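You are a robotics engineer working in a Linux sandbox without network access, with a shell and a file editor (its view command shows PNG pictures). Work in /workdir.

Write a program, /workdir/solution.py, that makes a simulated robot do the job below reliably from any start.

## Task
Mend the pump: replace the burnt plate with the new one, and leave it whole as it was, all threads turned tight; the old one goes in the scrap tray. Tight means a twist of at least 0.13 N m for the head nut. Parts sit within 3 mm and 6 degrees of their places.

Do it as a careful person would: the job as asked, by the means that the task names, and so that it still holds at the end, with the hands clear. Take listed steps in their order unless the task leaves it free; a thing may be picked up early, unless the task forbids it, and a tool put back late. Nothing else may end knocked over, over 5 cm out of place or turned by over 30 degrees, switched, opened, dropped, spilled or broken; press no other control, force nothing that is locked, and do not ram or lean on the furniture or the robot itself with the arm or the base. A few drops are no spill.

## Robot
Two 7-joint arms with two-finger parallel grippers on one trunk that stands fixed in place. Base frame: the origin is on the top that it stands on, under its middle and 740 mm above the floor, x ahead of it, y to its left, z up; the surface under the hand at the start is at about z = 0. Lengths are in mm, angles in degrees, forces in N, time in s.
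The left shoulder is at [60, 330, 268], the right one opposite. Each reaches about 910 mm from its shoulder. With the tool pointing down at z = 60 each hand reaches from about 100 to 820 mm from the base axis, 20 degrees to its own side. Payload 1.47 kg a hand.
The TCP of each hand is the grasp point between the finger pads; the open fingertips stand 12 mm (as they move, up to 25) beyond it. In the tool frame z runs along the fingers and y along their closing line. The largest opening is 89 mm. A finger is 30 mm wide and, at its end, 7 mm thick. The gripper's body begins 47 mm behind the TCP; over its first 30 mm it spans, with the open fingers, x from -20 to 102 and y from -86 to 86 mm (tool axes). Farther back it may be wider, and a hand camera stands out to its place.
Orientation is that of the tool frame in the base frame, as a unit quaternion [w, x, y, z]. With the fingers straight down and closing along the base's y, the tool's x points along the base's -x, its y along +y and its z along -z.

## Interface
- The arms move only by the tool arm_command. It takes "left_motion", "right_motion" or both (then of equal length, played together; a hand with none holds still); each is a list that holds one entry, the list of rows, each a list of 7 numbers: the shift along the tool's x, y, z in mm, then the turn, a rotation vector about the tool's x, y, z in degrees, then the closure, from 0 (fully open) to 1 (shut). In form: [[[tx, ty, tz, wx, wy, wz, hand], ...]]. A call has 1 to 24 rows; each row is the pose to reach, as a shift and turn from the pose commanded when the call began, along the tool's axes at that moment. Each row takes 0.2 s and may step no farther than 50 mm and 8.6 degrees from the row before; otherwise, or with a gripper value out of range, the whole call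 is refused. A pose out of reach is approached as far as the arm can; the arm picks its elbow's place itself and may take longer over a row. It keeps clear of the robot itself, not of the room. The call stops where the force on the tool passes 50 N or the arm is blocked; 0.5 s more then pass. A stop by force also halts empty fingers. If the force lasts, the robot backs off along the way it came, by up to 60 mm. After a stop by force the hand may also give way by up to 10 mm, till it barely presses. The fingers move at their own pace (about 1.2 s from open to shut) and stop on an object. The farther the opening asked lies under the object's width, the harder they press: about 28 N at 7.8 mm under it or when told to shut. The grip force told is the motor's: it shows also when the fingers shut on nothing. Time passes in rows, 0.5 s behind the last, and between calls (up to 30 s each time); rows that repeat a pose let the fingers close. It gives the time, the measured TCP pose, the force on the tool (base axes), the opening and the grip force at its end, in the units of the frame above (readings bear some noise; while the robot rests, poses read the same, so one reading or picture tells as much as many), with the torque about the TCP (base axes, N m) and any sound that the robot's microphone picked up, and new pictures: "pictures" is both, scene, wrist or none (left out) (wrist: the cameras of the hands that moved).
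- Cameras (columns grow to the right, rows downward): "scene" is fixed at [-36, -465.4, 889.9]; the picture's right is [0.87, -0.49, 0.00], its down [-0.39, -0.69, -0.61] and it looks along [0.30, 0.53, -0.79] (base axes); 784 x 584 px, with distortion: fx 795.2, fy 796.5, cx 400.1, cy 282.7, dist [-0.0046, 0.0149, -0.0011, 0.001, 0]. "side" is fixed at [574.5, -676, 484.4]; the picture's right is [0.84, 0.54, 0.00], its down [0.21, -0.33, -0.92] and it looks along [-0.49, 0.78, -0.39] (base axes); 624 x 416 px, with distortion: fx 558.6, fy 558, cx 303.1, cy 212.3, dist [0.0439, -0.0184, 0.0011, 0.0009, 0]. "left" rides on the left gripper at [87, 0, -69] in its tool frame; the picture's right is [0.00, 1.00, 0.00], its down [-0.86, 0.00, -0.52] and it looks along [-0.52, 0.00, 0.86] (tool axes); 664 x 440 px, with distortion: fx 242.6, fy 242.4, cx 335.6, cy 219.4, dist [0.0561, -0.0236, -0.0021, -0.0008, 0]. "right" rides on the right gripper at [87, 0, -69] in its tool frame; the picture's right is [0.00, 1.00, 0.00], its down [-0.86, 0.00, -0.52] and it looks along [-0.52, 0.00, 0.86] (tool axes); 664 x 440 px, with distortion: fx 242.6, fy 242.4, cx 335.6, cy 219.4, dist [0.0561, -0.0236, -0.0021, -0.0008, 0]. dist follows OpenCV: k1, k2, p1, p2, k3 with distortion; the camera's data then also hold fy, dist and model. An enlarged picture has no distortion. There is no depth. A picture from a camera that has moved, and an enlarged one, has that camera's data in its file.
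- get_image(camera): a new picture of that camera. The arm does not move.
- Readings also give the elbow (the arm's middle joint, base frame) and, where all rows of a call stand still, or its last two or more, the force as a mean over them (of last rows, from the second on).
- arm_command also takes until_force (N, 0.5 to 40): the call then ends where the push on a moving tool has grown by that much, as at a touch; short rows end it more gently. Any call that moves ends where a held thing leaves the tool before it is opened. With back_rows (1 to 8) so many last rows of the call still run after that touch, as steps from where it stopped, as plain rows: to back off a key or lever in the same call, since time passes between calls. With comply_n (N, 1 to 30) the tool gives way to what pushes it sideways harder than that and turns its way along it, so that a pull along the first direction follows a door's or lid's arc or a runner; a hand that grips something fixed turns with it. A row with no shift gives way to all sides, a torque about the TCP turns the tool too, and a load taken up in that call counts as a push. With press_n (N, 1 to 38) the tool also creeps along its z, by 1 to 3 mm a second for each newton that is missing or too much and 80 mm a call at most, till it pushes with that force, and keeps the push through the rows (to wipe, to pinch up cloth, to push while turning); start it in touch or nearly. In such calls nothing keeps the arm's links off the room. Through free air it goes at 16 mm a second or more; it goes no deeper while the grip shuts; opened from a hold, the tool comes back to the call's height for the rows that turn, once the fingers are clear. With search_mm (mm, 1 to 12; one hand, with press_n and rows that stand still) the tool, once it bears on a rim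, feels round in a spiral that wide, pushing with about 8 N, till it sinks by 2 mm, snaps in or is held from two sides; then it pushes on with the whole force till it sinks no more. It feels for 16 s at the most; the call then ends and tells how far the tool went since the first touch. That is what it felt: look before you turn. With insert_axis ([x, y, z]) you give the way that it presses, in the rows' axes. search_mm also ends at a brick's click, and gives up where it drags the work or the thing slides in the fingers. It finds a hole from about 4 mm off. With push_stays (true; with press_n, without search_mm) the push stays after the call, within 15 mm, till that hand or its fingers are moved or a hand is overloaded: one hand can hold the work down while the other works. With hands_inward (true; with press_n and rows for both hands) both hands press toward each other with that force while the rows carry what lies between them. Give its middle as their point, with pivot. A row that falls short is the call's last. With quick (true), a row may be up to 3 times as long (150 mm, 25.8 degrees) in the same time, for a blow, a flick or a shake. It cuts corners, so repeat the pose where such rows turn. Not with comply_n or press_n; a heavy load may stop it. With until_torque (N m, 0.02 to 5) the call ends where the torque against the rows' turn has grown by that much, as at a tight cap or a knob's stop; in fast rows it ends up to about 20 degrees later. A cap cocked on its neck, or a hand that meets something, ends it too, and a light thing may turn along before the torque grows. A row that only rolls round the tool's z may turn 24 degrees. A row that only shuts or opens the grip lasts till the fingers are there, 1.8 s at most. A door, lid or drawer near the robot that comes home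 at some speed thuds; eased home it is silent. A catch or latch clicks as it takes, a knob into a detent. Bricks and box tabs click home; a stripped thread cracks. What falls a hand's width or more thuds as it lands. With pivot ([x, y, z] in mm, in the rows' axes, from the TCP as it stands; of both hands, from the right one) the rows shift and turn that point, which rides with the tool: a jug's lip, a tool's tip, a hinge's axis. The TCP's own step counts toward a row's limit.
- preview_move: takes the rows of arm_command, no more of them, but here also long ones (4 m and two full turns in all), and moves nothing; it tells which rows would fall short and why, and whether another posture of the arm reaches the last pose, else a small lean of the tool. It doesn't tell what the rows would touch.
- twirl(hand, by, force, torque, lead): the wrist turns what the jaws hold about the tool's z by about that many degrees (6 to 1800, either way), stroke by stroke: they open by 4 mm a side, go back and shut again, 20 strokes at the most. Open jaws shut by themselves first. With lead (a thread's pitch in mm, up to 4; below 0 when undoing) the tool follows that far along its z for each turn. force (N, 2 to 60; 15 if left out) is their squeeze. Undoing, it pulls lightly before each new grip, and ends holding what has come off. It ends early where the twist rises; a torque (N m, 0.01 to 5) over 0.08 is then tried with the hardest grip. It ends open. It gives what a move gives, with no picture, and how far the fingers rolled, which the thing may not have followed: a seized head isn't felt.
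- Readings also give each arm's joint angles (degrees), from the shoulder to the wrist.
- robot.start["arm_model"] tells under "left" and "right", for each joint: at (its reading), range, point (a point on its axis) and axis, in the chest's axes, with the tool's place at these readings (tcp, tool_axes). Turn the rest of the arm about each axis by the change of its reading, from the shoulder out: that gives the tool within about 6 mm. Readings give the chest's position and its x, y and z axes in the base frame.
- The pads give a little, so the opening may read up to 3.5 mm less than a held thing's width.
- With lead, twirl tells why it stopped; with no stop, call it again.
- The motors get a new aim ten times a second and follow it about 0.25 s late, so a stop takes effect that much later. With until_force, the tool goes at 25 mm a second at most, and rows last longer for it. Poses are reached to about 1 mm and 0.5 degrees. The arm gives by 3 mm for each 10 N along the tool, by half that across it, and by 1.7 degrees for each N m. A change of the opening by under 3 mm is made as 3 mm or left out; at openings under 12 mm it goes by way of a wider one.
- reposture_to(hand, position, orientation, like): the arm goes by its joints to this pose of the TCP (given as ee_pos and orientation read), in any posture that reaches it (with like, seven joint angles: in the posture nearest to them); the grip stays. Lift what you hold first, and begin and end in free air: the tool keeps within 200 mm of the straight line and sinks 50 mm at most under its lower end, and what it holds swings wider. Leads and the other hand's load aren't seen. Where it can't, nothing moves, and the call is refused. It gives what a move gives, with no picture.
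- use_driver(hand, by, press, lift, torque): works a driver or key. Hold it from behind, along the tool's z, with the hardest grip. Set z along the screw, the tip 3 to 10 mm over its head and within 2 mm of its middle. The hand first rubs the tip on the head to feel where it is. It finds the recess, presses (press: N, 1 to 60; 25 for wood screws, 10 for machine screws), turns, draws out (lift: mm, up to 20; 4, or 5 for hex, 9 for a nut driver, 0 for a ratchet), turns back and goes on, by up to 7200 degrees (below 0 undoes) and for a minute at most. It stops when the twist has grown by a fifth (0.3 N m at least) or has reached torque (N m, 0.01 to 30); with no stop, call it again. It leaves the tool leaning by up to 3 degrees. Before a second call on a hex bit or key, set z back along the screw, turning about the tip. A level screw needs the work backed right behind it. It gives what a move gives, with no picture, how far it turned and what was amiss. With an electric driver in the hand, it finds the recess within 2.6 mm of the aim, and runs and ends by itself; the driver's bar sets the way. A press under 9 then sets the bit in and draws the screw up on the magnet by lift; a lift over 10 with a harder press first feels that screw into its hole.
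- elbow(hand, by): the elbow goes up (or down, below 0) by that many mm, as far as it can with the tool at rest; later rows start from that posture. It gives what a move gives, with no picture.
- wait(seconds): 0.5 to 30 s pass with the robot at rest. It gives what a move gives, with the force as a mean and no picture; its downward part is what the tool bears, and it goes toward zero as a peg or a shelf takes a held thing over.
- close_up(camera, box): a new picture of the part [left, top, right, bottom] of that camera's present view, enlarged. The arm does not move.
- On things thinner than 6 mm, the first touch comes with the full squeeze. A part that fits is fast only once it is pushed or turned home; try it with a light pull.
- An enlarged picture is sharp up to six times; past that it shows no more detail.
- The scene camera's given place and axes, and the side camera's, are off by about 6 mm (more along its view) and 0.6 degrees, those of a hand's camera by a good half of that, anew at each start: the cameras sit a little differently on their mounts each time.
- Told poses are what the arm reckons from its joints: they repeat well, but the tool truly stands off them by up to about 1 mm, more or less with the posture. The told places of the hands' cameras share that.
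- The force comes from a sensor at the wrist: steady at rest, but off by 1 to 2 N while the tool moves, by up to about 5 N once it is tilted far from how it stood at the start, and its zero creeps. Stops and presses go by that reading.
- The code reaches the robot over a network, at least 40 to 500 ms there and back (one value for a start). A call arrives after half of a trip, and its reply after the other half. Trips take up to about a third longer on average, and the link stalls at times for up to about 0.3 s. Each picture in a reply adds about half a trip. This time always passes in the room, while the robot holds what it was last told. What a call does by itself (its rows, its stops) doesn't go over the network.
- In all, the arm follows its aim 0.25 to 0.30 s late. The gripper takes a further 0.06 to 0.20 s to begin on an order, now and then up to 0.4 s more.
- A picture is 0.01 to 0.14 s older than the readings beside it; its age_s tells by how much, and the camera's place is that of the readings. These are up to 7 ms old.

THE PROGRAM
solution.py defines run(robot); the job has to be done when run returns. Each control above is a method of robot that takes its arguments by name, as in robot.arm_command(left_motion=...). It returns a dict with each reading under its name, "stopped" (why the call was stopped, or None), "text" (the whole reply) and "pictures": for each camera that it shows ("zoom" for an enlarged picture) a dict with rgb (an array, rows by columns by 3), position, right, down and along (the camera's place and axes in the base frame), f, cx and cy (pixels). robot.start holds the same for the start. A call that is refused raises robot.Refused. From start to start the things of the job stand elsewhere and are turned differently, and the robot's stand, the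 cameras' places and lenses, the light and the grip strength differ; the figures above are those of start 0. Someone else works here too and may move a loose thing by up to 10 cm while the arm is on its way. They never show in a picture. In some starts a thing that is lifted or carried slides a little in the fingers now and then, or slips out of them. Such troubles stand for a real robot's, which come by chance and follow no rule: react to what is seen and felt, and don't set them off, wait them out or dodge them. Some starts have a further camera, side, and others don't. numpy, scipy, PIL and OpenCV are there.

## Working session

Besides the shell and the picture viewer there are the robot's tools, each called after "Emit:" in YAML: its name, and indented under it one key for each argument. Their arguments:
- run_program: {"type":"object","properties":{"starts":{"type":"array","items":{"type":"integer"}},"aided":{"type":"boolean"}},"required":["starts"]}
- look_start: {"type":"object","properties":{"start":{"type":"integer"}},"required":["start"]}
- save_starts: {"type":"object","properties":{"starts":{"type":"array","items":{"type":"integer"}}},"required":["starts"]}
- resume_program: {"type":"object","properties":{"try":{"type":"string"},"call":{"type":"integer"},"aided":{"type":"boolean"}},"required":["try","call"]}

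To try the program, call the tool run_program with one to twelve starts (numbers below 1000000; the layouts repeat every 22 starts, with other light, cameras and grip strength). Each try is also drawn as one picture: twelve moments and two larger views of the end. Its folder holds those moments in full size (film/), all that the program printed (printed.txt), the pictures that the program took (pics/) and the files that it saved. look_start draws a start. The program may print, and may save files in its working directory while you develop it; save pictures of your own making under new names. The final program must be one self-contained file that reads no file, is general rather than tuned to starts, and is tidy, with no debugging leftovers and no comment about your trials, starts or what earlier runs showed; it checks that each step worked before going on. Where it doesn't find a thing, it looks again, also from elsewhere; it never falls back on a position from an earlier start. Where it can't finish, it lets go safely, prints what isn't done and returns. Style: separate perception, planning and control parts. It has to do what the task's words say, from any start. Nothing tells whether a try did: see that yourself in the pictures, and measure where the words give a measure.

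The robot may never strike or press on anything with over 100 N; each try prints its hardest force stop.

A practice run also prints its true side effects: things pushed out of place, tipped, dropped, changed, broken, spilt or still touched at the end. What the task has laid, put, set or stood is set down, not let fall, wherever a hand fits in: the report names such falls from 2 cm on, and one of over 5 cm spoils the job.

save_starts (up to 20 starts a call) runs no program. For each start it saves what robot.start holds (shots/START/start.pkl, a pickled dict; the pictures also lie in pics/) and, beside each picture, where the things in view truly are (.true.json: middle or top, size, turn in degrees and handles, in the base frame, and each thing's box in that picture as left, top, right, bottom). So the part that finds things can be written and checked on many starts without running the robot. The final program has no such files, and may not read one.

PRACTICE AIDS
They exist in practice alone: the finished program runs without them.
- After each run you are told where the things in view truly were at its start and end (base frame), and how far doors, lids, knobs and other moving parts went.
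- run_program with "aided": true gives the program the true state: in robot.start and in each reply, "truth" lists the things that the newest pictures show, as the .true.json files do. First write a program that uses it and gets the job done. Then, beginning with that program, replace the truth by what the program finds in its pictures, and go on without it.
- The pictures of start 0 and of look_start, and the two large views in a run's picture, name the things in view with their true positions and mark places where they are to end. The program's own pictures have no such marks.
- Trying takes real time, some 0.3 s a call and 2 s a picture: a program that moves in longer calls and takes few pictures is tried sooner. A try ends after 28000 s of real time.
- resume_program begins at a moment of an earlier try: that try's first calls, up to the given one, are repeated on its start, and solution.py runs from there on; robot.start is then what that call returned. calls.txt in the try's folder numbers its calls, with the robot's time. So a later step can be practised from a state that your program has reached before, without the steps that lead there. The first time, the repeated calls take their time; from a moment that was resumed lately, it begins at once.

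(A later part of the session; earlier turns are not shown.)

```bash
cd /workdir; cat src/1_models.py; cat dev/log.py dev/v.py dev/ed.py dev/build.sh
```

```text
"""Mends the pump: takes it apart, swaps the burnt valve plate for the new one and builds it up again.

Lengths are in mm, angles in degrees, forces in N. A pose is a 4 x 4 matrix in the base frame. A part's own
frame lies in the middle of its underside, with x along its length and z up.
"""
import copy
import math
from dataclasses import dataclass, replace
from functools import cached_property, lru_cache
from itertools import product

import cv2
import numpy as np
from scipy.optimize import least_squares
from scipy.spatial.transform import Rotation


# ======================================================================================================
# Geometry
# ======================================================================================================

def frame(position=(0.0, 0.0, 0.0), yaw=0.0, pitch=0.0):
    """The pose at a position that is turned by yaw about z and then by pitch about its own y."""
    cy, sy = math.cos(math.radians(yaw)), math.sin(math.radians(yaw))
    cp, sp = math.cos(math.radians(pitch)), math.sin(math.radians(pitch))
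    return np.array([[cy * cp, -sy, cy * sp, position[0]],
                     [sy * cp, cy, sy * sp, position[1]],
                     [-sp, 0.0, cp, position[2]],
                     [0.0, 0.0, 0.0, 1.0]])


def step_pose(step):
    """The pose for six numbers: a shift and a rotation vector."""
    pose = np.eye(4)
    pose[:3, :3] = Rotation.from_rotvec(step[3:], degrees=True).as_matrix()
    pose[:3, 3] = step[:3]
    return pose


def step_between(start, goal):
    """The shift and rotation vector, in the axes of start, that lead to goal."""
    change = np.linalg.solve(start, goal)
    return np.r_[change[:3, 3], Rotation.from_matrix(change[:3, :3]).as_rotvec(degrees=True)]


def transform(pose, points):
    return np.asarray(points, float) @ pose[:3, :3].T + pose[:3, 3]


def raised(pose, height):
    return frame((0.0, 0.0, height)) @ pose


def yaw_of(pose):
    return math.degrees(math.atan2(pose[1, 0], pose[0, 0]))


def tilt_of(pose):
    return math.degrees(math.acos(np.clip(pose[2, 2], -1.0, 1.0)))


def upright(pose):
    return frame(pose[:3, 3], yaw_of(pose))


def distance(pose, other):
    """How far two poses lie apart, seen from above."""
    return float(np.linalg.norm(pose[:2, 3] - other[:2, 3]))


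def wrap(angle, period=360.0):
    return (angle + period / 2) % period - period / 2


def lattice(x, y, z, spacing):
    """Points that fill a box, given by its three ranges."""
    axes = [np.linspace(a, b, math.ceil(abs(b - a) / spacing) + 1) for a, b in (x, y, z)]
    return np.stack(np.meshgrid(*axes), -1).reshape(-1, 3)


# ======================================================================================================
# What the things and the robot look like
# ======================================================================================================

STUDS = np.array([(47.0, 33.0), (-47.0, -33.0), (47.0, -33.0), (-47.0, 33.0)])    # in crosswise order
STUD_TOP = 136.5
THREAD_PITCH = 1.5
PLATE_SEAT, HEAD_SEAT, SHROUD_SEAT, NUT_SEAT = 80.0, 90.0, 122.0, 125.0
TRAY_FLOOR = 4.0
TRAY_INSIDE = np.array([82.0, 64.5])      # half its length and half its width

# An edge point is a row (x, y, z, normal x, normal y, side); the side says from where it can be seen.
ANY_SIDE, FAR_SIDE, NEAR_SIDE = 0, -1, 1


def arc(centre, radius, z, side=ANY_SIDE, span=(0.0, 360.0)):
    count = round(math.radians(span[1] - span[0]) * radius)
    angles = np.radians(np.linspace(*span, count, endpoint=False))
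    normals = np.c_[np.cos(angles), np.sin(angles)]
    return np.c_[centre + radius * normals, np.full(count, z), normals, np.full(count, side)]


def line(start, end, z, side=ANY_SIDE):
    """A straight edge whose normal points to its right."""
    along = np.subtract(end, start, dtype=float)
    length = np.linalg.norm(along)
    points = start + np.outer(np.linspace(0.08, 0.92, math.ceil(length / 2)), along)
    return np.c_[points, np.tile([z, along[1] / length, -along[0] / length, side], (len(points), 1))]


def rectangle(x, y, z):
    corners = [(x[0], y[0]), (x[1], y[0]), (x[1], y[1]), (x[0], y[1])]
    return np.vstack([line(a, b, z) for a, b in zip(corners, corners[1:] + corners[:1])])


def fourfold(rows):
    """Edge points or plain points together with their mirror images about x and y."""
    signs = [np.array([sx, sy, 1, sx, sy, 1])[:rows.shape[1]] for sx, sy in product((1, -1), (1, -1))]
    return np.vstack([rows * sign for sign in signs])


def flange_sides(z, side):
    return fourfold(np.vstack([line((59, 0), (59, 28), z, side), line((32, 26), (0, 26), z, side)]))


def flange_edges(thickness):
    """The edges of a flat part with four bored lugs."""
    edges = [fourfold(arc(STUDS[0], 5.75, thickness))]
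    for z, side in ((thickness, FAR_SIDE), (0.0, NEAR_SIDE)):
        edges += [flange_sides(z, side), fourfold(arc(STUDS[0], 12.5, z, side, (-5.0, 190.0)))]
    return np.vstack(edges)


def slot_edges(z):
    return np.vstack([rectangle((x - 1.6, x + 1.6), (-11, 11), z) for x in (-12, -4, 4, 12)])


def nut_edges(centre, z, bore):
    return np.vstack([arc(centre, bore, z), arc(centre, 8.22, z)])


def area(x, y, z):
    return fourfold(lattice(x, y, (z, z), 3.0))


def flange_blocks(height):
    return [((0, 59), (0, 26), height), ((35, 59), (21, 45), height)]


@dataclass(eq=False)
class Shape:
    """A kind of thing: how to know it in a picture, the room that it takes and how it is gripped."""
    edges: np.ndarray
    patches: dict                 # colour name -> level points that have this colour
    blocks: list                  # (x range, y range, height) in one quarter; the others mirror it
    period: float = 180.0         # the turn after which it looks the same
    width: float = 0.0            # between the faces that are gripped
    tip_height: float = 0.0       # of the fingertips over its underside
    play: float = 0.0             # how far the grip may lie off its middle

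    @property
    def height(self):
        return max(block[2] for block in self.blocks)

    @property
    def radius(self):
        return max(math.hypot(x[1], y[1]) for x, y, _ in self.blocks)

    @property
    def opening(self):
        """To which the jaws are set to come round it or to leave it."""
        return self.width + min(20.0, 0.65 * self.width)

    @cached_property
    def underside(self):
        return np.vstack([fourfold(lattice(x, y, (0, 0), 7.0)) for x, y, _ in self.blocks])

    @cached_property
    def outline(self):
        """Points on its underside and on its top."""
        return np.vstack([fourfold(lattice(x, y, (0, z), 200.0)) for x, y, z in self.blocks] + [self.underside])


NUT = Shape(
    edges=nut_edges((0, 0), 15.0, 5.75),
    patches={'bore': arc((0, 0), 3.0, 15.0)[:, :3]},
    blocks=[((0, 10), (0, 10), 15.0)], period=60.0, width=17.0, tip_height=4.4)
SHROUD = Shape(
    edges=np.vstack([flange_edges(3.0), slot_edges(22.0)]),
    patches={'red': area((38, 56), (0, 22), 3.0)},
    blocks=flange_blocks(3.0) + [((0, 20), (0, 17), 22.0)], width=34.0, tip_height=6.0, play=4.0)
HEAD = Shape(
    edges=np.vstack([fourfold(arc(STUDS[0], radius, 32.0)) for radius in (5.75, 12.0)]
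                    + [rectangle((x - 1.5, x + 1.5), (-25, 25), 32.0) for x in range(-28, 29, 8)]),
    patches={'grey': fourfold(arc(STUDS[0], 9.0, 32.0)[:, :3])},
    blocks=flange_blocks(32.0) + [((59, 65), (0, 9), 18.0)], width=52.0, tip_height=6.4, play=8.0)
NEW_PLATE = Shape(
    edges=np.vstack([flange_edges(10.0), fourfold(rectangle((9, 42), (6.5, 15.5), 10.0))]),
    patches={'blue': area((18, 39), (9, 13), 10.0), 'grey': area((0, 54), (0, 3), 10.0)},
    blocks=flange_blocks(10.0), width=52.0, tip_height=1.8, play=12.0)
BURNT_PLATE = Shape(
    edges=np.vstack([flange_edges(10.0), fourfold(rectangle((9, 24), (6.5, 15.5), 10.0))]),
    patches={'dark': area((0, 54), (0, 22), 10.0)},
    blocks=flange_blocks(10.0), width=52.0, tip_height=1.8, play=12.0)
TRAY = Shape(
    edges=rectangle((-85, 85), (-67.5, 67.5), 22.0),
    patches={'orange': np.vstack([area((66, 80), (0, 62), 22.0), area((0, 66), (50, 62), 22.0)])},
    blocks=[((0, 85), (64, 68), 22.0), ((81, 85), (0, 68), 22.0)])
PUMP = Shape(
    edges=np.vstack([nut_edges(stud, 140.0, 5.3) for stud in STUDS]
                    + [slot_edges(144.0), flange_sides(125.0, FAR_SIDE)]),
    patches={'red': area((38, 56), (0, 18), 125.0)},
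    blocks=[((0, 86), (0, 51), 12.0), ((0, 76), (0, 32), 66.0), ((42, 52), (28, 38), STUD_TOP)]
    + flange_blocks(PLATE_SEAT))


@dataclass(eq=False)
class Thing:
    name: str
    shape: Shape
    pose: np.ndarray              # where it was last known to rest
    seat: np.ndarray = None       # where it belongs on the pump
    fitted: bool = False          # whether it sits there now
    lost: bool = False            # whether it has slipped from a hand and has not been seen since


BASES = {'left': np.array([60.0, 330.0]), 'right': np.array([60.0, -330.0])}
OUTWARD = {'left': 1.0, 'right': -1.0}        # along y
SHOULDER_HEIGHT = 268.0
WRIST_LENGTH, WRIST_OFFSET = 247.0, 76.0      # from the TCP back to the wrist, and from there aside
MAST = [((0.0, 0.0), 62.0, 140.0), ((-25.0, 0.0), 30.0, 600.0)]      # upright cylinders: centre, radius, top
FULL_OPENING = 89.0
FINGER_HALF_WIDTH = 15.0
POINTING_DOWN = np.diag([1.0, -1.0, -1.0, 1.0])


def fingertip_reach(opening):
    """How far the fingertips stand beyond the TCP."""
    return float(np.interp(opening, (5, 20, 40, 55, 70, 89), (24.9, 25.4, 24.3, 22.1, 18.9, 12.4)))


@lru_cache
def gripper_points(opening):
    """Points that fill the hand, in the tool frame."""
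    half, tip = opening / 2, fingertip_reach(opening)
    boxes = [((-15, 15), (half, half + 8), (tip, tip - 20)),
             ((-15, 15), (half, half + 14), (tip - 25, tip - 40)),
             ((-15, 15), (half + 10, half + 24), (-22, -38)),
             ((-18, 18), (half + 20, half + 42), (-47, -77)),
             ((-22, 32), (0, 50), (-45, -45)),
             ((-57, -30), (0, 18), (-79, -118)),
             ((75, 112), (0, 15), (-60, -100))]
    side = np.vstack([lattice(*box, 8.0) for box in boxes])
    wrist = [arc((0, 0), radius, z)[::8, :3] for radius, z in ((42, -110), (42, -160), (55, -215))]
    return np.vstack([side, side * [1, -1, 1]] + wrist)


# ---- dev logging
import sys, time, pickle, traceback
np.set_printoptions(precision=2, suppress=True, linewidth=250)
_LOG = None; _N = [0]; _TRUTH = [None]
def L(*a):
    print(*a, file=_LOG, flush=True)
def _pz(p): return None if p is None else np.r_[p[:3, 3], yaw_of(p), tilt_of(p)]
class _Proxy:
    def __init__(s, r): s._r = r; s.start = r.start; s.Refused = r.Refused
    def __getattr__(s, name):
        f = getattr(s._r, name)
        def call(**k):
            _N[0] += 1
            try: r = f(**k)
            except s.Refused as e: L(_N[0], name, 'REFUSED', e, str(k)[:600]); raise
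            if r.get('truth'): _TRUTH[0] = r['truth']
            side = k.get('hand') or k.get('camera') or ('left' if 'left_motion' in k else 'right')
            extra = [l[:200] for l in r['text'].split('\n') if not l.startswith(('t:', 'left_', 'right_', 'chest', 'truth', 'stops so far')) and 'joints allow' not in l]
            if name == 'preview_move': L(_N[0], 'preview', r['text'][:200].replace('\n', ' ')); return r
            if name in ('get_image', 'close_up'): return r
            g = lambda n: r[side + '_' + n]
            R = Rotation.from_quat(np.roll(g('orientation'), -1)).as_matrix()
            rows = k.get(side + '_motion', [[]])[0]
            if name == 'elbow': extra = []
            L(_N[0], name[:3], side[0], f't{r["t"]:.0f}', len(rows), np.round(rows[-1], 1) if rows else '', {a: b for a, b in k.items() if 'motion' not in a and a not in ('hand', 'by')} or '',
              'p', g('ee_pos'), f'hd {math.degrees(math.atan2(R[1,0],R[0,0])):.1f}', 'F', g('force'), 'T', g('torque'), 'w', g('width'), 'J7', round(g('joint angles')[6]), 'ez', round(g('elbow')[2]), extra or '')
            return r
        return call
_refine0 = refine; _Q = []
def refine(*a, **k):
    r = _refine0(*a, **k); _Q.append(round(r[1], 2)); return r
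def _name(shape): return next((n for n in ('NUT', 'SHROUD', 'HEAD', 'NEW_PLATE', 'BURNT_PLATE', 'TRAY', 'PUMP') if globals()[n].edges is shape.edges), '?')
_TN = dict(NUT='head nut', SHROUD='red air shroud', HEAD='finned cylinder head', NEW_PLATE='new plate', BURNT_PLATE='burnt plate', TRAY='scrap', PUMP='red air shroud')
def _tr(shape, p):
    c = [t for t in (_TRUTH[0] or []) if t['name'] == _TN[_name(shape)]]
    if not c: return ''
    t = min(c, key=lambda t: np.linalg.norm(np.array(t.get('centre', t.get('top')))[:2] - p[:2, 3]))
    return f"TRUE {t.get('centre', t.get('top'))} {t.get('yaw')} {t.get('tilt')}"
def _wrapfind(f, tag):
    def g(view, shape, expected, *a):
        _Q.clear(); p = f(view, shape, expected, *a)
        L('  #', _N[0], tag, _name(shape), 'exp', _pz(expected), 'diff', None if p is None else step_between(expected, p), _Q, _tr(shape, expected))
        if p is None or max(_Q) < 0.65 or (tag == 'held' and np.abs(step_between(expected, p)).max() > 3):
            v = copy.copy(view); v.rgb = view.rgb.astype(np.uint8)
            pickle.dump((dict(v.__dict__), _name(shape), expected, a), open(f'v{_N[0]}_{tag}.pkl', 'wb')); cv2.imwrite(f'v{_N[0]}_{tag}.png', v.rgb[..., ::-1])
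        return p
    return g
find_resting = _wrapfind(find_resting, 'rest'); find_held = _wrapfind(find_held, 'held')
_search0 = search
def search(views, shape, around, reach, *a):
    r = _search0(views, shape, around, reach, *a)
    if reach[0] > 100: L('  # search', _name(shape), _pz(r[0]), round(r[1], 2))
    return r
def _wrapm(cls, name, show=lambda r: ''):
    f = getattr(cls, name)
    def g(self, *a, **k):
        L('>>', name, *[getattr(x, 'name', x) for x in a if isinstance(x, (Thing, str))])
        try: r = f(self, *a, **k)
        except Setback as e: L('!! SETBACK in', name, e); raise
        if show(r): L('<<', name, show(r))
        return r
    setattr(cls, name, g)
for _m in ('carry', 'drag', 'find_again', 'unscrew', 'screw_on', 'fit', 'set_down', 'put_in_tray', 'tighten', 'recover', 'inspect', 'measure_pump', 'leave'): _wrapm(Job, _m)
_wrapm(Planner, 'grasp', lambda r: f'{r[0]:.1f} {r[1] and (r[1][0], _pz(r[1][1]))}'); _wrapm(Planner, 'drag', lambda r: f'{r[0]:.1f}')
_run0 = run
def run(robot):
    global _LOG
    _LOG = open('log.txt', 'w'); t0 = time.time()
    try: _run0(_Proxy(robot))
    except Exception: L(traceback.format_exc()); print(traceback.format_exc()[-600:])
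    L('real', time.time() - t0)
#!/usr/bin/env python3
"""v.py run from to [width]: compact log lines. v.py run s : setbacks with their call numbers"""
import sys,re
run=sys.argv[1]; n=0
lines=open(f'/workdir/runs/{run}/log.txt').read().split('\n')
def short(l):
    l=re.sub(r"'stops so far[^']*',? ?",'',l); l=re.sub(r'; the commanded pose[^\'"]*','',l); l=l.replace('[]','')
    l=re.sub(r' +',' ',l).replace("'until_force'",'uf').replace("'until_torque'",'ut').replace(' (right hand)','').replace(' (left hand)','').replace(', ',',').replace('[ ','[').replace(' ]',']')
    l=l.replace('the force on the tool changed by as much as was asked','touch').replace('the torque grew by the amount asked','torque').replace('-0. ','0 ').replace('0. ','0 ').replace('stopped in row','STOP')
    if '-T' not in sys.argv: l=re.sub(r' T \[[^\]]*,([^\],]*)\]',r' Tz \1',l); l=re.sub(r' J7 -?\d+','',l)
    return l
for l in lines:
    m=re.match(r'(\d+) ',l)
    if m: n=int(m.group(1))
    if sys.argv[2]=='s':
        if l.startswith('!!') and 'in carry' not in l or 'REFUSED' in l or 'passed its limit' in l or 'blocked' in l or 'left the tool' in l or 'sound' in l or l.startswith(('>> find_again','>> recover','Traceback')): print(n,short(l)[-150:])
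    elif int(sys.argv[2])<=n<=int(sys.argv[3]) and ' elb ' not in l and 'every row' not in l and not l.startswith(('>> grasp','>> carry')):
        print(short(l)[:int(sys.argv[4]) if len(sys.argv)>4 and sys.argv[4].isdigit() else 200])
C='/workdir/src/4_control.py'; J='/workdir/src/5_job.py'; P='/workdir/src/3_planning.py'; M='/workdir/src/1_models.py'; V='/workdir/src/2_perception.py'
def sub(path, a, b):
    s=open(path).read(); assert s.count(a)==1, (path,s.count(a),a); open(path,'w').write(s.replace(a,b))
def between(path, a, b, new):
    """replace from the start of a up to the start of b"""
    s=open(path).read(); assert s.count(a)==1,(s.count(a),a); i=s.index(a); j=s.index(b,i+1) if b else len(s)
    open(path,'w').write(s[:i]+new+s[j:])
cd /workdir; cat src/[0-9]*.py > dev/sol.py; cp dev/sol.py solution.py; [ -n "$1" ] && cat "$@" >> solution.py; python3 -c "import solution"
```

```bash
cd /workdir; cat src/2_perception.py
```

```text
# ======================================================================================================
# Perception
# ======================================================================================================

LIKENESS = 0.12       # the least score of a search that counts as a find
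AGREEMENT = 0.5       # the share of a thing's edges that must be seen where its pose puts them


def colour_mask(rgb, colour):
    hue, saturation, value = cv2.split(cv2.cvtColor(np.float32(rgb) / 255, cv2.COLOR_RGB2HSV))
    hue = wrap(hue)
    if colour == 'red':
        return (hue > -25) & (hue < 12) & (saturation > 0.35)
    if colour == 'orange':
        return (hue > 5) & (hue < 27) & (saturation > 0.5)
    if colour == 'bore':
        return ((hue > 0) & (hue < 60) & (saturation > 0.5)) | (value < 0.2)
    if colour == 'blue':
        return (hue > -165) & (hue < -110) & (saturation > 0.2)
    if colour == 'grey':
        return (saturation < 0.3) & (value > 0.3)
    return value < 0.42


class View:
    """A picture from a hand's camera, with the camera's pose and the state of that hand."""

    def __init__(self, picture, tool, opening, mounting, load=None):
        self.rgb = np.float32(picture['rgb'])
        self.tool, self.opening = tool, opening
        self.mounting = mounting      # the camera's offset from its told pose; shared by all its views
        self.focal = np.array([picture['f'], picture.get('fy', picture['f'])])
        self.centre = np.array([picture['cx'], picture['cy']])
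        self.size = np.array(self.rgb.shape[1::-1])
        self.distortion = np.array(picture.get('dist', np.zeros(5)))
        self.told = frame(picture['position'])
        axes = np.column_stack([picture['right'], picture['down'], picture['along']])
        self.told[:3, :3] = Rotation.from_matrix(axes).as_matrix()
        self.covered = None if load is None else self.silhouette(load)

    def camera(self, change=0.0):
        return self.told @ step_pose(self.mounting + change)

    def project(self, points, change=0.0):
        """The pixels of points; those outside the lens's field get pixels far outside the picture."""
        local = transform(np.linalg.inv(self.camera(change)), points)
        depth = np.maximum(local[..., 2], 1e-3)
        x, y = local[..., 0] / depth, local[..., 1] / depth
        field_limit = 1.15 * np.sum((np.maximum(self.centre, self.size - self.centre) / self.focal) ** 2)
        r2 = np.minimum(x * x + y * y, field_limit)
        k1, k2, p1, p2, k3 = self.distortion
        gain = 1 + r2 * (k1 + r2 * (k2 + r2 * k3))
        bent = np.stack([x * gain + 2 * p1 * x * y + p2 * (r2 + 2 * x * x),
                         y * gain + p1 * (r2 + 2 * y * y) + 2 * p2 * x * y], -1)
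        return np.clip(bent * self.focal + self.centre, -1e4, 1e4)

    def shows(self, points):
        """Which points lie inside the picture and are hidden neither by a finger nor by the load."""
        pixels = self.project(points)
        inside = np.all((pixels > 2) & (pixels < self.size - 3), -1)
        to_tool = np.linalg.inv(self.tool)
        eye = transform(to_tool, self.camera()[:3, 3])
        ray = transform(to_tool, points) - eye
        edge = FINGER_HALF_WIDTH + 2
        past_jaw = (self.opening / 2 - 0.5 - eye[1] * np.sign(ray[..., 1])) / (np.abs(ray[..., 1]) + 1e-6)
        share = np.maximum(past_jaw, (eye[0] - edge) / np.maximum(-ray[..., 0], 1e-6))
        entry = eye + share[..., None] * ray
        hidden = (share < 1) & (entry[..., 0] > -edge) & (entry[..., 2] < fingertip_reach(self.opening) + 2)
        if self.covered is not None:
            column, row = np.clip(pixels, 0, self.size - 1).astype(int).T
            hidden |= self.covered[row, column].T > 0
        return inside & ~hidden

    def silhouette(self, points):
        """A mask of the pixels within the outline of points."""
        hull = cv2.convexHull(np.int32(np.rint(self.project(points))))
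        return cv2.fillConvexPoly(np.zeros(self.rgb.shape[:2], np.uint8), hull, 1)

    def box_round(self, points):
        """The part of the picture that holds the points, as left, top, right, bottom."""
        pixels = self.project(points)
        first = np.clip(pixels.min(0), 0, self.size - 40)
        return [int(value) for value in (*first, *np.clip(pixels.max(0), first + 40, self.size))]

    def pixel_size(self, point):
        """About how many mm a pixel spans at a point."""
        return max(transform(np.linalg.inv(self.camera()), point)[2], 50.0) / self.focal[0]

    def sample(self, image, points):
        pixels = np.float32(self.project(points))
        return cv2.remap(image, pixels[..., 0], pixels[..., 1], cv2.INTER_LINEAR,
                         borderMode=cv2.BORDER_REPLICATE)

    def smoothed(self, point, blur):
        """The picture, blurred by so many mm at a point."""
        return cv2.GaussianBlur(self.rgb, (0, 0), max(0.5, blur / self.pixel_size(point)))


def contrast_scale(rgb):
    """Brightness on a scale where like steps mean like contrast, in dark parts as in light ones."""
    return np.log(rgb + 20.0)


def edge_directions(rgb):
    """Per pixel the direction of the edge there as a doubled angle; its length nears 1 at a clear edge."""
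    gx, gy = (cv2.Sobel(contrast_scale(rgb), -1, *order, scale=1 / 8) for order in ((1, 0), (0, 1)))
    xx, yy, xy = (gx * gx).sum(2), (gy * gy).sum(2), (gx * gy).sum(2)
    return np.dstack([xx - yy, 2 * xy]) / (xx + yy + 0.07 ** 2)[..., None]


def search(views, shape, around, reach, yaws, cell, avoid=()):
    """Slides a shape's edges and colours over the views, in the plane of the pose `around`.

    It tries shifts up to reach (x, y) and the given turns, except near the poses in avoid, and returns
    the best pose with its score from 0 to 1.
    """
    border = math.ceil((np.linalg.norm(shape.edges[:, :2], axis=1).max() + 2) / cell)
    steps = np.ceil(np.divide(reach, cell)).astype(int)
    xs, ys = (np.arange(-n - border, n + border + 1) * cell for n in steps)
    plane = np.dstack([*np.meshgrid(xs, ys), np.zeros((len(ys), len(xs)))])
    images = [view.smoothed(around[:3, 3], 0.4 * cell) for view in views]

    def top_view(z, feature):
        points = transform(around, plane + [0, 0, z])
        seen = [view.shows(points)[..., None] for view in views]
        maps = [feature(view.sample(image, points)) for view, image in zip(views, images)]
        return np.float32(sum(m * s for m, s in zip(maps, seen)) / np.maximum(sum(seen), 1))

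    def correlate(image, points, weights):
        kernel = np.zeros((2 * border + 1, 2 * border + 1, weights.shape[1]), np.float32)
        column, row = (np.rint(points[:, :2] / cell).astype(int) + border).T
        np.add.at(kernel, (row, column), weights)
        return cv2.matchTemplate(image, kernel, cv2.TM_CCORR)

    edges = shape.edges[shape.edges[:, 5] != NEAR_SIDE]
    layers = {z: top_view(z, edge_directions) for z in np.unique(edges[:, 2])}
    colours = {name: top_view(points[0, 2], lambda rgb, name=name: colour_mask(rgb, name)[..., None])
               for name, points in shape.patches.items()}
    shifts = plane[border:-border, border:-border]
    allowed = np.ones(shifts.shape[:2], bool)
    for pose in avoid:
        allowed &= np.linalg.norm(transform(around, shifts)[..., :2] - pose[:2, 3], axis=2) > shape.radius / 2

    best_pose, best_score = around, 0.0
    for yaw in yaws:
        turn = frame(yaw=yaw)
        score = np.zeros(allowed.shape, np.float32)
        for z, image in layers.items():
            rows = edges[edges[:, 2] == z]
            angle = 2 * (np.arctan2(rows[:, 4], rows[:, 3]) + math.radians(yaw))
            score += correlate(image, transform(turn, rows[:, :3]), np.c_[np.cos(angle), np.sin(angle)])
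        score *= allowed / len(edges)
        for name, image in colours.items():
            points = shape.patches[name]
            share = correlate(image, transform(turn, points), np.ones((len(points), 1))) / len(points)
            score *= np.clip(share / 0.7, 0.02, 1.0)
        peak = np.unravel_index(score.argmax(), score.shape)
        if score[peak] > best_score:
            best_pose, best_score = around @ frame(shifts[peak], yaw), float(score[peak])
    return best_pose, best_score


def measure_edges(view, shape, pose, window):
    """Looks for a shape's edges up to `window` mm to either side of where a pose puts them.

    Returns the edge points in view, the pixels found for them, the vectors that turn a pixel error into
    mm across the edge, and whether each edge is a clear one.
    """
    points = transform(pose, shape.edges[:, :3])
    normals = shape.edges[:, 3:5] @ pose[:3, :2].T
    sight = view.camera()[:3, 3] - points
    facing = np.sum(normals * sight, 1) / np.linalg.norm(sight, axis=1)
    side = shape.edges[:, 5]
    keep = view.shows(points) & ((side == ANY_SIDE) | (side * facing > np.where(side == FAR_SIDE, 0.0, 0.1)))
    if not keep.any():
        return np.zeros((0, 3)), np.zeros((0, 2)), np.zeros((0, 2)), np.zeros(0, bool)
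    points, normals = points[keep], normals[keep]
    tangents = np.cross(pose[:3, 2], normals)
    offsets = np.linspace(-1.0, 1.0, 41) * window
    probes = points[:, None] + offsets[:, None] * normals[:, None]
    image = contrast_scale(view.smoothed(points.mean(0), 0.15))
    profiles = sum(view.sample(image, probes + along * tangents[:, None]) for along in (-0.4, 0.0, 0.4)) / 3
    slope = np.linalg.norm(np.gradient(profiles, offsets, axis=1), axis=2)
    peak = (slope * np.exp(-0.7 * (offsets / window) ** 2)).argmax(1)
    rows = np.arange(len(points))
    blur = max(0.3, view.pixel_size(points.mean(0)))
    clear = (slope[rows, peak] * blur > 0.025) & (np.abs(offsets[peak]) < 0.9 * window)
    pixels = view.project(points)
    across = (view.project(points + 0.1 * tangents) - pixels)[:, ::-1] * [1, -1]
    across /= np.sum(across * (view.project(points + normals) - pixels), 1)[:, None]
    return shape.edges[keep, :3], view.project(probes[rows, peak]), across, clear


def refine(view, shape, start, slack, prior=None):
    """Fits a shape's pose to its edges in a view; returns the pose and the share of edges that agree.

    slack says how far each of the pose's six freedoms is expected to differ from prior.
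    """
    prior = start if prior is None else prior
    state, stiffness = step_between(prior, start), np.array(slack, float) ** -2

    def errors(step):
        return np.sum((view.project(transform(prior @ step_pose(step), points)) - pixels) * across, 1)

    for window in (2.0, 1.5, 1.0, 0.7, 1.5):
        points, pixels, across, clear = measure_edges(view, shape, prior @ step_pose(state), window)
        if clear.sum() < 20:
            return start, 0.0
        for _ in range(3):
            error = errors(state)
            jacobian = np.column_stack([(errors(state + 0.01 * unit) - error) / 0.01 for unit in np.eye(6)])
            weight = clear / (1 + (error / (0.15 * window)) ** 2) * 1500 / len(error)
            normal = jacobian.T @ (weight[:, None] * jacobian) + np.diag(stiffness)
            state -= np.linalg.solve(normal, jacobian.T @ (weight * error) + stiffness * state)
    return prior @ step_pose(state), float(np.mean(clear & (np.abs(errors(state)) < 0.4)))


def turns(shape, span, step):
    """The turns to try, within span to either side; a round top needs none."""
    return [0.0] if shape is NUT else np.arange(-span, span + 0.1, step)


def find_resting(view, shape, expected, depth_doubt):
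    """Finds a thing that stands upright near the expected pose, in a close view.

    depth_doubt says how far the camera may be out along its view. Returns the pose, or None.
    """
    lifts = np.arange(-(depth_doubt // 3), depth_doubt // 3 + 1) * 3.0
    cell = 0.5 if shape is NUT else 1.0
    start, _ = max((search([view], shape, raised(expected, lift), (20, 20), turns(shape, 8, 2), cell)
                    for lift in lifts), key=lambda result: result[1])
    pose, agreement = refine(view, shape, start, (5, 5, 1.5, 0.5, 0.5, 0.01 if shape is NUT else 3))
    return pose if agreement > AGREEMENT else None


def settle(view, shape, pose, height):
    """Slides a pose along the line of sight till it stands upright at a known height."""
    top = transform(pose, [0.0, 0.0, shape.edges[:, 2].mean()])
    sight = top - view.camera()[:3, 3]
    position = top + sight * (height + shape.edges[:, 2].mean() - top[2]) / sight[2]
    return frame((*position[:2], height), yaw_of(pose))


def find_held(view, shape, expected):
    """Finds a part that sits between the jaws about at the expected pose. Returns the pose, or None."""
    grip = frame((0.0, 0.0, shape.tip_height + 4))
    cell = 0.5 if shape is NUT else 0.8
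    guesses = [expected @ grip @ frame((0, 0, lift), pitch=pitch) @ np.linalg.inv(grip)
               for lift in (0, 2.5, -2.5, -5, -7.5) for pitch in ((0,) if shape is NUT else (0, -4, 4, -8, 8))]
    found = sorted((search([view], shape, guess, (14, 3), [0.0], cell) for guess in guesses),
                   key=lambda result: -result[1])
    slack = (8, 1, 4, 0.5, 3, 0.01) if shape is NUT else (8, 2, 4, 1, 5, 1)
    pose, agreement = max((refine(view, shape, start, slack, expected) for start, _ in found[:3]),
                          key=lambda result: result[1])
    return pose if agreement > AGREEMENT else None


def calibrate(views, sightings):
    """Corrects a camera's mounting so that its sightings of the pump, from several sides, agree.

    Returns the pump's pose.
    """
    corners = np.c_[STUDS, np.full(len(STUDS), NUT_SEAT + NUT.height)]
    pixels = [view.project(transform(pose, corners)) for view, pose in zip(views, sightings)]
    sizes = [view.pixel_size(transform(pose, corners).mean(0)) for view, pose in zip(views, sightings)]

    def errors(state):
        points = transform(frame((*state[:2], 0.0), state[2]), corners)
        misfit = [(view.project(points, state[3:]) - seen).ravel() * size / 0.3
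                  for view, seen, size in zip(views, pixels, sizes)]
        return np.concatenate(misfit + [state[3:6] / 5.0, state[6:] / 0.5])

    state = least_squares(errors, np.r_[sightings[0][:2, 3], yaw_of(sightings[0]), np.zeros(6)]).x
    views[0].mounting += state[3:]
    return frame((*state[:2], 0.0), state[2])


def calibrate_depth(view, sighting, height):
    """Corrects a camera's mounting along its view, by a thing that rests at a known height."""
    view.mounting[2] += (height - sighting[2, 3]) / view.camera()[2, 2]


MAP_CELL = 5.0
MAP_X, MAP_Y = np.arange(-150.0, 651.0, MAP_CELL), np.arange(-900.0, 901.0, MAP_CELL)
MAP_POINTS = np.dstack([*np.meshgrid(MAP_X, MAP_Y, indexing='ij'), np.zeros((len(MAP_X), len(MAP_Y)))])
LOWEST_CLUTTER, TALLEST_CLUTTER = 60.0, 280.0


def map_cells(points):
    """The indices into a map for points."""
    cells = np.rint((points[..., :2] - [MAP_X[0], MAP_Y[0]]) / MAP_CELL).astype(int)
    return np.clip(cells[..., 0], 0, len(MAP_X) - 1), np.clip(cells[..., 1], 0, len(MAP_Y) - 1)


def map_disc(centre, radius):
    return np.linalg.norm(MAP_POINTS[..., :2] - centre, axis=2) <= radius


def round_kernel(radius):
    return cv2.getStructuringElement(cv2.MORPH_ELLIPSE, (2 * round(radius) + 1,) * 2)


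def bare_top_masks(views):
    """For each view of one camera, the pixels that have the colour of the top between the arms."""
    tints = []
    for view in views:
        red, green, blue = cv2.split(np.log(cv2.GaussianBlur(view.rgb, (0, 0), 1.0) + 5))
        tints.append(np.dstack([red - green - 0.3 * (green - blue), green - blue, green]))
    points = lattice((120, 400), (-330, 330), (0, 0), 15.0)[None]
    usual = np.median(np.vstack([view.sample(tint, points)[view.shows(points)]
                                 for view, tint in zip(views, tints)]), 0)
    return [np.uint8(np.all((tint - usual > [-0.09, -0.17, -0.9]) & (tint - usual < [0.09, 0.3, 0.75]), 2))
            for tint in tints]


def clutter_heights(views_by_camera, things):
    """A map of how high all that is not one of the things may stand. Lines of sight to the top carve it."""
    heights = np.full(MAP_POINTS.shape[:2], TALLEST_CLUTTER, np.float32)
    for views in views_by_camera:
        for view, mask in zip(views, bare_top_masks(views)):
            for thing in things:
                mask |= cv2.dilate(view.silhouette(transform(thing.pose, thing.shape.outline)), round_kernel(7))
            mask = cv2.morphologyEx(mask, cv2.MORPH_OPEN, round_kernel(7))
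            for level in np.arange(0.0, TALLEST_CLUTTER, 20.0):
                points = MAP_POINTS + [0.0, 0.0, level]
                heights[view.shows(points) & (view.sample(mask, points) > 0) & (heights > level)] = level
    for centre in [MAST[0][0], *BASES.values()]:
        heights[map_disc(centre, 100.0)] = 0.0
    heights = cv2.morphologyEx(heights, cv2.MORPH_OPEN, round_kernel(1))
    heights = cv2.morphologyEx(heights, cv2.MORPH_CLOSE, round_kernel(4))
    return np.where(heights > 0, np.maximum(heights, LOWEST_CLUTTER), heights)
```

```bash
cd /workdir; ls runs | tail -14; python3 dev/v.py 015_start1 s | head -20; python3 dev/v.py 015_start1 640 660 260 -T
```

```text
013_start8
014_start0
015_start0
015_start1
015_start10
015_start12
015_start15
015_start18
015_start2
015_start21
015_start3
015_start4
015_start6
015_start9
309 !! SETBACK in set_down the arm cannot reach there
311 !! SETBACK in set_down the arm cannot reach there
336 !! SETBACK in put_in_tray the arm cannot reach there
652 !! SETBACK in tighten the arm fell short of a pose
653 !! SETBACK in tighten the arm fell short of a pose
654 !! SETBACK in tighten the arm fell short of a pose
655 !! SETBACK in tighten the arm fell short of a pose
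656 !! SETBACK in tighten the arm fell short of a pose
657 !! SETBACK in tighten the arm fell short of a pose
658 !! SETBACK in tighten the arm fell short of a pose
659 !! SETBACK in tighten the arm fell short of a pose
660 !! SETBACK in tighten the arm fell short of a pose
661 !! SETBACK in tighten the arm fell short of a pose
662 !! SETBACK in tighten the arm fell short of a pose
663 !! SETBACK in tighten the arm fell short of a pose
640 arm r t1211 12 [0 0 0 0 0 119.9 0.7] p [166.2,-516.2,156.6] hd 60.3 F [0.3,-0.5,0.4] T [0.05,0.05,-0.02] w 28.3 J7 -122 ez 486 
641 arm r t1212 2 [-0.3 0.8 -0.1 -0.2 0 0.4 0.9] p [167.3,-517.3,156.8] hd 60.0 F [1.0,-1.1,0.6] T [0.06,0.02,-0.02] w 16.7 J7 -121 ez 488 
642 arm r t1217 24 [0 0 0.5 0 0 120 0.9] {ut: 0.1} p [167.3,-516.9,156.3] hd -60.4 F [0.3,-0.8,0.8] T [0.13,-0.07,0.0] w 16.7 J7 -22 ez 461 
643 arm r t1223 24 [0 0 0.5 0 0 119.7 0.9] {ut: 0.1} p [167.4,-517.1,155.8] hd 180.0 F [-0.1,-0.4,0.2] T [-0.02,0.02,0.0] w 16.7 J7 78 ez 378 
644 arm r t1226 12 [0 0 0 0 0 119.9 0.7] p [167.0,-517.3,155.4] hd 60.3 F [0.4,-0.6,0.4] T [0.05,0.05,-0.02] w 28.3 J7 -122 ez 488 
645 arm r t1228 2 [0.2 -0.4 -0.3 0 0 0.3 0.9] p [167.2,-517.5,156.3] hd 59.7 F [0.6,-0.9,0.3] T [0.05,0.04,-0.03] w 16.7 J7 -121 ez 487 
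646 arm r t1233 24 [0 0 0.5 0 0 120 0.9] {ut: 0.1} p [167.1,-517.3,155.8] hd -59.4 F [0.2,-0.6,0.8] T [0.06,0.06,-0.14] w 16.7 J7 -23 ez 462 ['STOP 24: torque']
647 arm r t1235 1 [0 0 0 0 0 0 0.7] p [167.1,-517.2,155.8] hd -59.4 F [0.4,-0.5,0.4] T [0.05,0.06,-0.02] w 27.6 J7 -23 ez 462 
648 arm r t1236 2 [-0.1 0 -45. 0 0 0 0.7] p [167.4,-516.9,201.7] hd -59.3 F [0.1,-0.6,0.4] T [0.04,0.01,-0.02] w 27.6 J7 -23 ez 454 
>> tighten first nut
649 arm r t1238 7 [-80.8 -48. -8.7 0.1 0 -18.5 0.7] p [167.2,-422.8,209.4] hd -40.9 F [0.3,-0.5,0.3] T [0.05,0.04,-0.02] w 27.6 J7 -32 ez 342 
651 arm r t1240 4 [0 0 0 0 0 -89.9 0.7] p [167.3,-423.1,209.4] hd -38.9 F [0.3,-0.7,0.3] T [0.07,0.04,-0.02] w 27.6 J7 -33 ez 344 ["right hand out of reach,approached as far as the arm can: row 1 (row 1: the arm would meet the robot's body; short by 0.0 mm and
652 arm r t1241 12 [0.1 -0.2 29.2 -0.2 0.1 -88. 0.7] p [167.4,-422.8,207.9] hd -34.8 F [0.1,-0.6,0.2] T [0.05,0.01,-0.02] w 27.6 J7 -37 ez 342 ["right hand out of reach,approached as far as the arm can: row 1 (row 1: the arm would meet the robot's body; short 
!! SETBACK in tighten the arm fell short of a pose
>> tighten first nut
653 arm r t1242 3 [0.1 0.1 -2.3 -0.1 0.1 6. 0.7] p [167.4,-422.9,208.2] hd -35.3 F [0.2,-0.6,0.3] T [0.05,0.03,-0.02] w 27.6 J7 -37 ez 342 ["right hand out of reach,approached as far as the arm can: row 2 (row 2: the arm would meet the robot's body; short by 2
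!! SETBACK in tighten the arm fell short of a pose
>> tighten first nut
654 arm r t1243 3 [0 0 -2. -0.2 0.2 5.6 0.7] p [167.4,-422.9,208.2] hd -35.3 F [0.2,-0.7,0.4] T [0.06,0.02,-0.02] w 27.6 J7 -37 ez 342 ["right hand out of reach,approached as far as the arm can: row 2 (row 2: the arm would meet the robot's body; short by 2.0 m
!! SETBACK in tighten the arm fell short of a pose
>> tighten first nut
655 arm r t1244 3 [0 0 -2. -0.2 0.2 5.6 0.7] p [167.4,-422.9,208.2] hd -35.3 F [0.2,-0.6,0.4] T [0.05,0.02,-0.02] w 27.6 J7 -37 ez 342 ["right hand out of reach,approached as far as the arm can: row 2 (row 2: the arm would meet the robot's body; short by 2.0 m
!! SETBACK in tighten the arm fell short of a pose
>> tighten first nut
656 arm r t1245 3 [0 0 -2. -0.2 0.2 5.6 0.7] p [167.4,-422.9,208.2] hd -35.3 F [0.1,-0.6,0.3] T [0.04,0.01,-0.02] w 27.6 J7 -37 ez 342 ["right hand out of reach,approached as far as the arm can: row 2 (row 2: the arm would meet the robot's body; short by 2.0 m
!! SETBACK in tighten the arm fell short of a pose
>> tighten first nut
657 arm r t1246 3 [0 0 -2. -0.2 0.2 5.6 0.7] p [167.4,-422.9,208.2] hd -35.3 F [0.2,-0.6,0.3] T [0.05,0.02,-0.02] w 27.6 J7 -37 ez 342 ["right hand out of reach,approached as far as the arm can: row 2 (row 2: the arm would meet the robot's body; short by 2.0 m
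!! SETBACK in tighten the arm fell short of a pose
>> tighten first nut
658 arm r t1247 3 [0 0 -2. -0.2 0.2 5.6 0.7] p [167.4,-422.9,208.2] hd -35.3 F [0.2,-0.6,0.4] T [0.04,0.03,-0.02] w 27.6 J7 -37 ez 342 ["right hand out of reach,approached as far as the arm can: row 2 (row 2: the arm would meet the robot's body; short by 2.0 m
!! SETBACK in tighten the arm fell short of a pose
>> tighten first nut
659 arm r t1248 3 [0 0 -2. -0.2 0.2 5.6 0.7] p [167.4,-422.9,208.2] hd -35.3 F [0.2,-0.7,0.4] T [0.06,0.02,-0.02] w 27.6 J7 -37 ez 342 ["right hand out of reach,approached as far as the arm can: row 2 (row 2: the arm would meet the robot's body; short by 2.0 m
!! SETBACK in tighten the arm fell short of a pose
>> tighten first nut
660 arm r t1249 3 [0 0 -2. -0.2 0.2 5.6 0.7] p [167.4,-422.9,208.2] hd -35.3 F [0.2,-0.7,0.4] T [0.06,0.02,-0.03] w 27.6 J7 -37 ez 342 ["right hand out of reach,approached as far as the arm can: row 2 (row 2: the arm would meet the robot's body; short by 2.0 m
!! SETBACK in tighten the arm fell short of a pose
>> tighten first nut
```

```bash
cd /workdir; python3 dev/v.py 015_start6 s | head; python3 dev/v.py 015_start6 325 345 260
```

```text
 # 326 held BURNT_PLATE exp [89.1 140.88 111.24 79.12 0.43] diff [0.02 -0.24 0.07 -0.14 0.04 0.03] [0.97,0.71,0.57] TRUE [89.0,140.0,116.0] -101.0 0
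328 arm r t640 1 [0.4 -0.3 0 -0.2 -0.2 0.3 0.5] p [89.0,142.8,136.5] hd 78.7 F [0.2,-0.1,-3.8] Tz 0.02 w 52.1 ez 551 
 # 329 rest TRAY exp [81.75 154.9 0 78.81 0.] diff [-1.3 -0.29 -2.46 -0.13 0.12 0.18] [0.88] TRUE [83.0,155.0,4.0] -101.0 None
330 arm r t645 11 [-0.8 -0.1 100.8 0.3 0.1 -0.1 0.5] {uf: 8.0} p [89.8,140.7,35.1] hd 78.7 F [0.2,-0.2,-4.2] Tz 0.03 w 52.1 ez 526 
331 arm r t648 9 [1. -0.6 13.4 -0.1 -0.1 -0.1 0.5] {uf: 4.0} p [89.9,141.7,29.2] hd 78.7 F [0.3,-0.4,-3.5] Tz 0.01 w 52.1 ez 523 ["STOP 7: touch's line,as far along as the tool got"]
332 arm r t649 1 [0 0 0 0 0 0 0.2] p [89.9,141.8,29.2] hd 78.7 F [0.3,-0.1,1.3] Tz 0.02 w 71.7 ez 523 
333 arm r t650 4 [0.2 -0.5 -106.8 -0.1 -0.1 -0.1 0.2] p [88.8,141.6,136.1] hd 79.3 F [0.4,-0.1,1.0] Tz 0.02 w 71.7 ez 551 
 # 334 rest BURNT_PLATE exp [89.23 141.19 4. 78.81 0.] diff [0.51 0.2 0.26 0.09 -0.02 -0.07] [0.97] TRUE [89.0,141.0,9.0] -101.0 0
<< grasp 40.3 ('left',array([4.91,0 ,26.97,180 ,168.]))
>> drag new plate
<< drag inf
335 arm r t656 20 [-278. 138.9 -109.1 0.5 0 26.9 0.2] p [172.7,-156.4,247.0] hd 52.3 F [0.0,0.1,1.5] Tz 0.01 w 71.7 ez 469 
337 arm r t661 24 [-260 87.8 -92.5 0.1 0.2 129. 0.2] p [134.5,-325.9,307.7] hd -0.2 F [0.3,-0.4,1.1] Tz 0.02 w 71.7 ez 323 ["right hand out of reach,approached as far as the arm can: row 13 (row 13: the arm would meet the robot's body; short by 4.0 mm and 2.0 
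!! SETBACK in carry the arm fell short of a pose
<< grasp 40.3 ('left',array([4.91,0 ,26.97,180 ,168.]))
>> drag new plate
<< drag inf
338 arm r t667 20 [7.1 204.2 -72.5 0.3 0.2 69. 0.2] p [141.4,-530.1,380.6] hd -69.4 F [0.1,-0.2,1.4] Tz 0.02 w 71.7 ez 366 
340 arm r t672 13 [24.6 299.8 -39.6 0 -0.2 50.7 0.2] p [-129.8,-659.6,419.9] hd -119.7 F [0.4,0.2,1.3] Tz 0.02 w 71.7 ez 547 
342 preview left hand would fall short: row 6,7,8,9,10,11,12,13,14,15 (row 6: the arm would meet the robot's body; short by 62.0 mm and 40.0 degrees; another posture of the arm reaches the last pose)
!! SETBACK in carry the arm cannot reach there
<< grasp 42.4 ('left',array([4.91,0 ,26.97,0 ,168.]))
>> drag new plate
<< drag inf
343 preview left hand would fall short: row 5,6,7,8,9,10,11,12,13,14,15 (row 5: the arm would meet the robot's body; short by 12.0 mm and 10.0 degrees; another posture of the arm reaches the last pose)
!! SETBACK in carry the arm cannot reach there
<< grasp 46.3 ('left',array([4.91,0 ,26.97,180 ,168.]))
>> drag new plate
<< drag inf
344 preview left hand would fall short: row 6,7,8,9,10,11,12,13,14,15 (row 6: the arm would meet the robot's body; short by 62.0 mm and 40.0 degrees; another posture of the arm reaches the last pose)
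!! SETBACK in carry the arm cannot reach there
<< grasp 48.4 ('left',array([4.91,0 ,26.97,0 ,168.]))
>> drag new plate
<< drag inf
345 preview left hand would fall short: row 5,6,7,8,9,10,11,12,13,14,15 (row 5: the arm would meet the robot's body; short by 12.0 mm and 10.0 degrees; another posture of the arm reaches the last pose)
!! SETBACK in carry the arm cannot reach there
<< grasp 52.3 ('left',array([4.91,0 ,26.97,180 ,168.]))
>> drag new plate
<< drag inf
```

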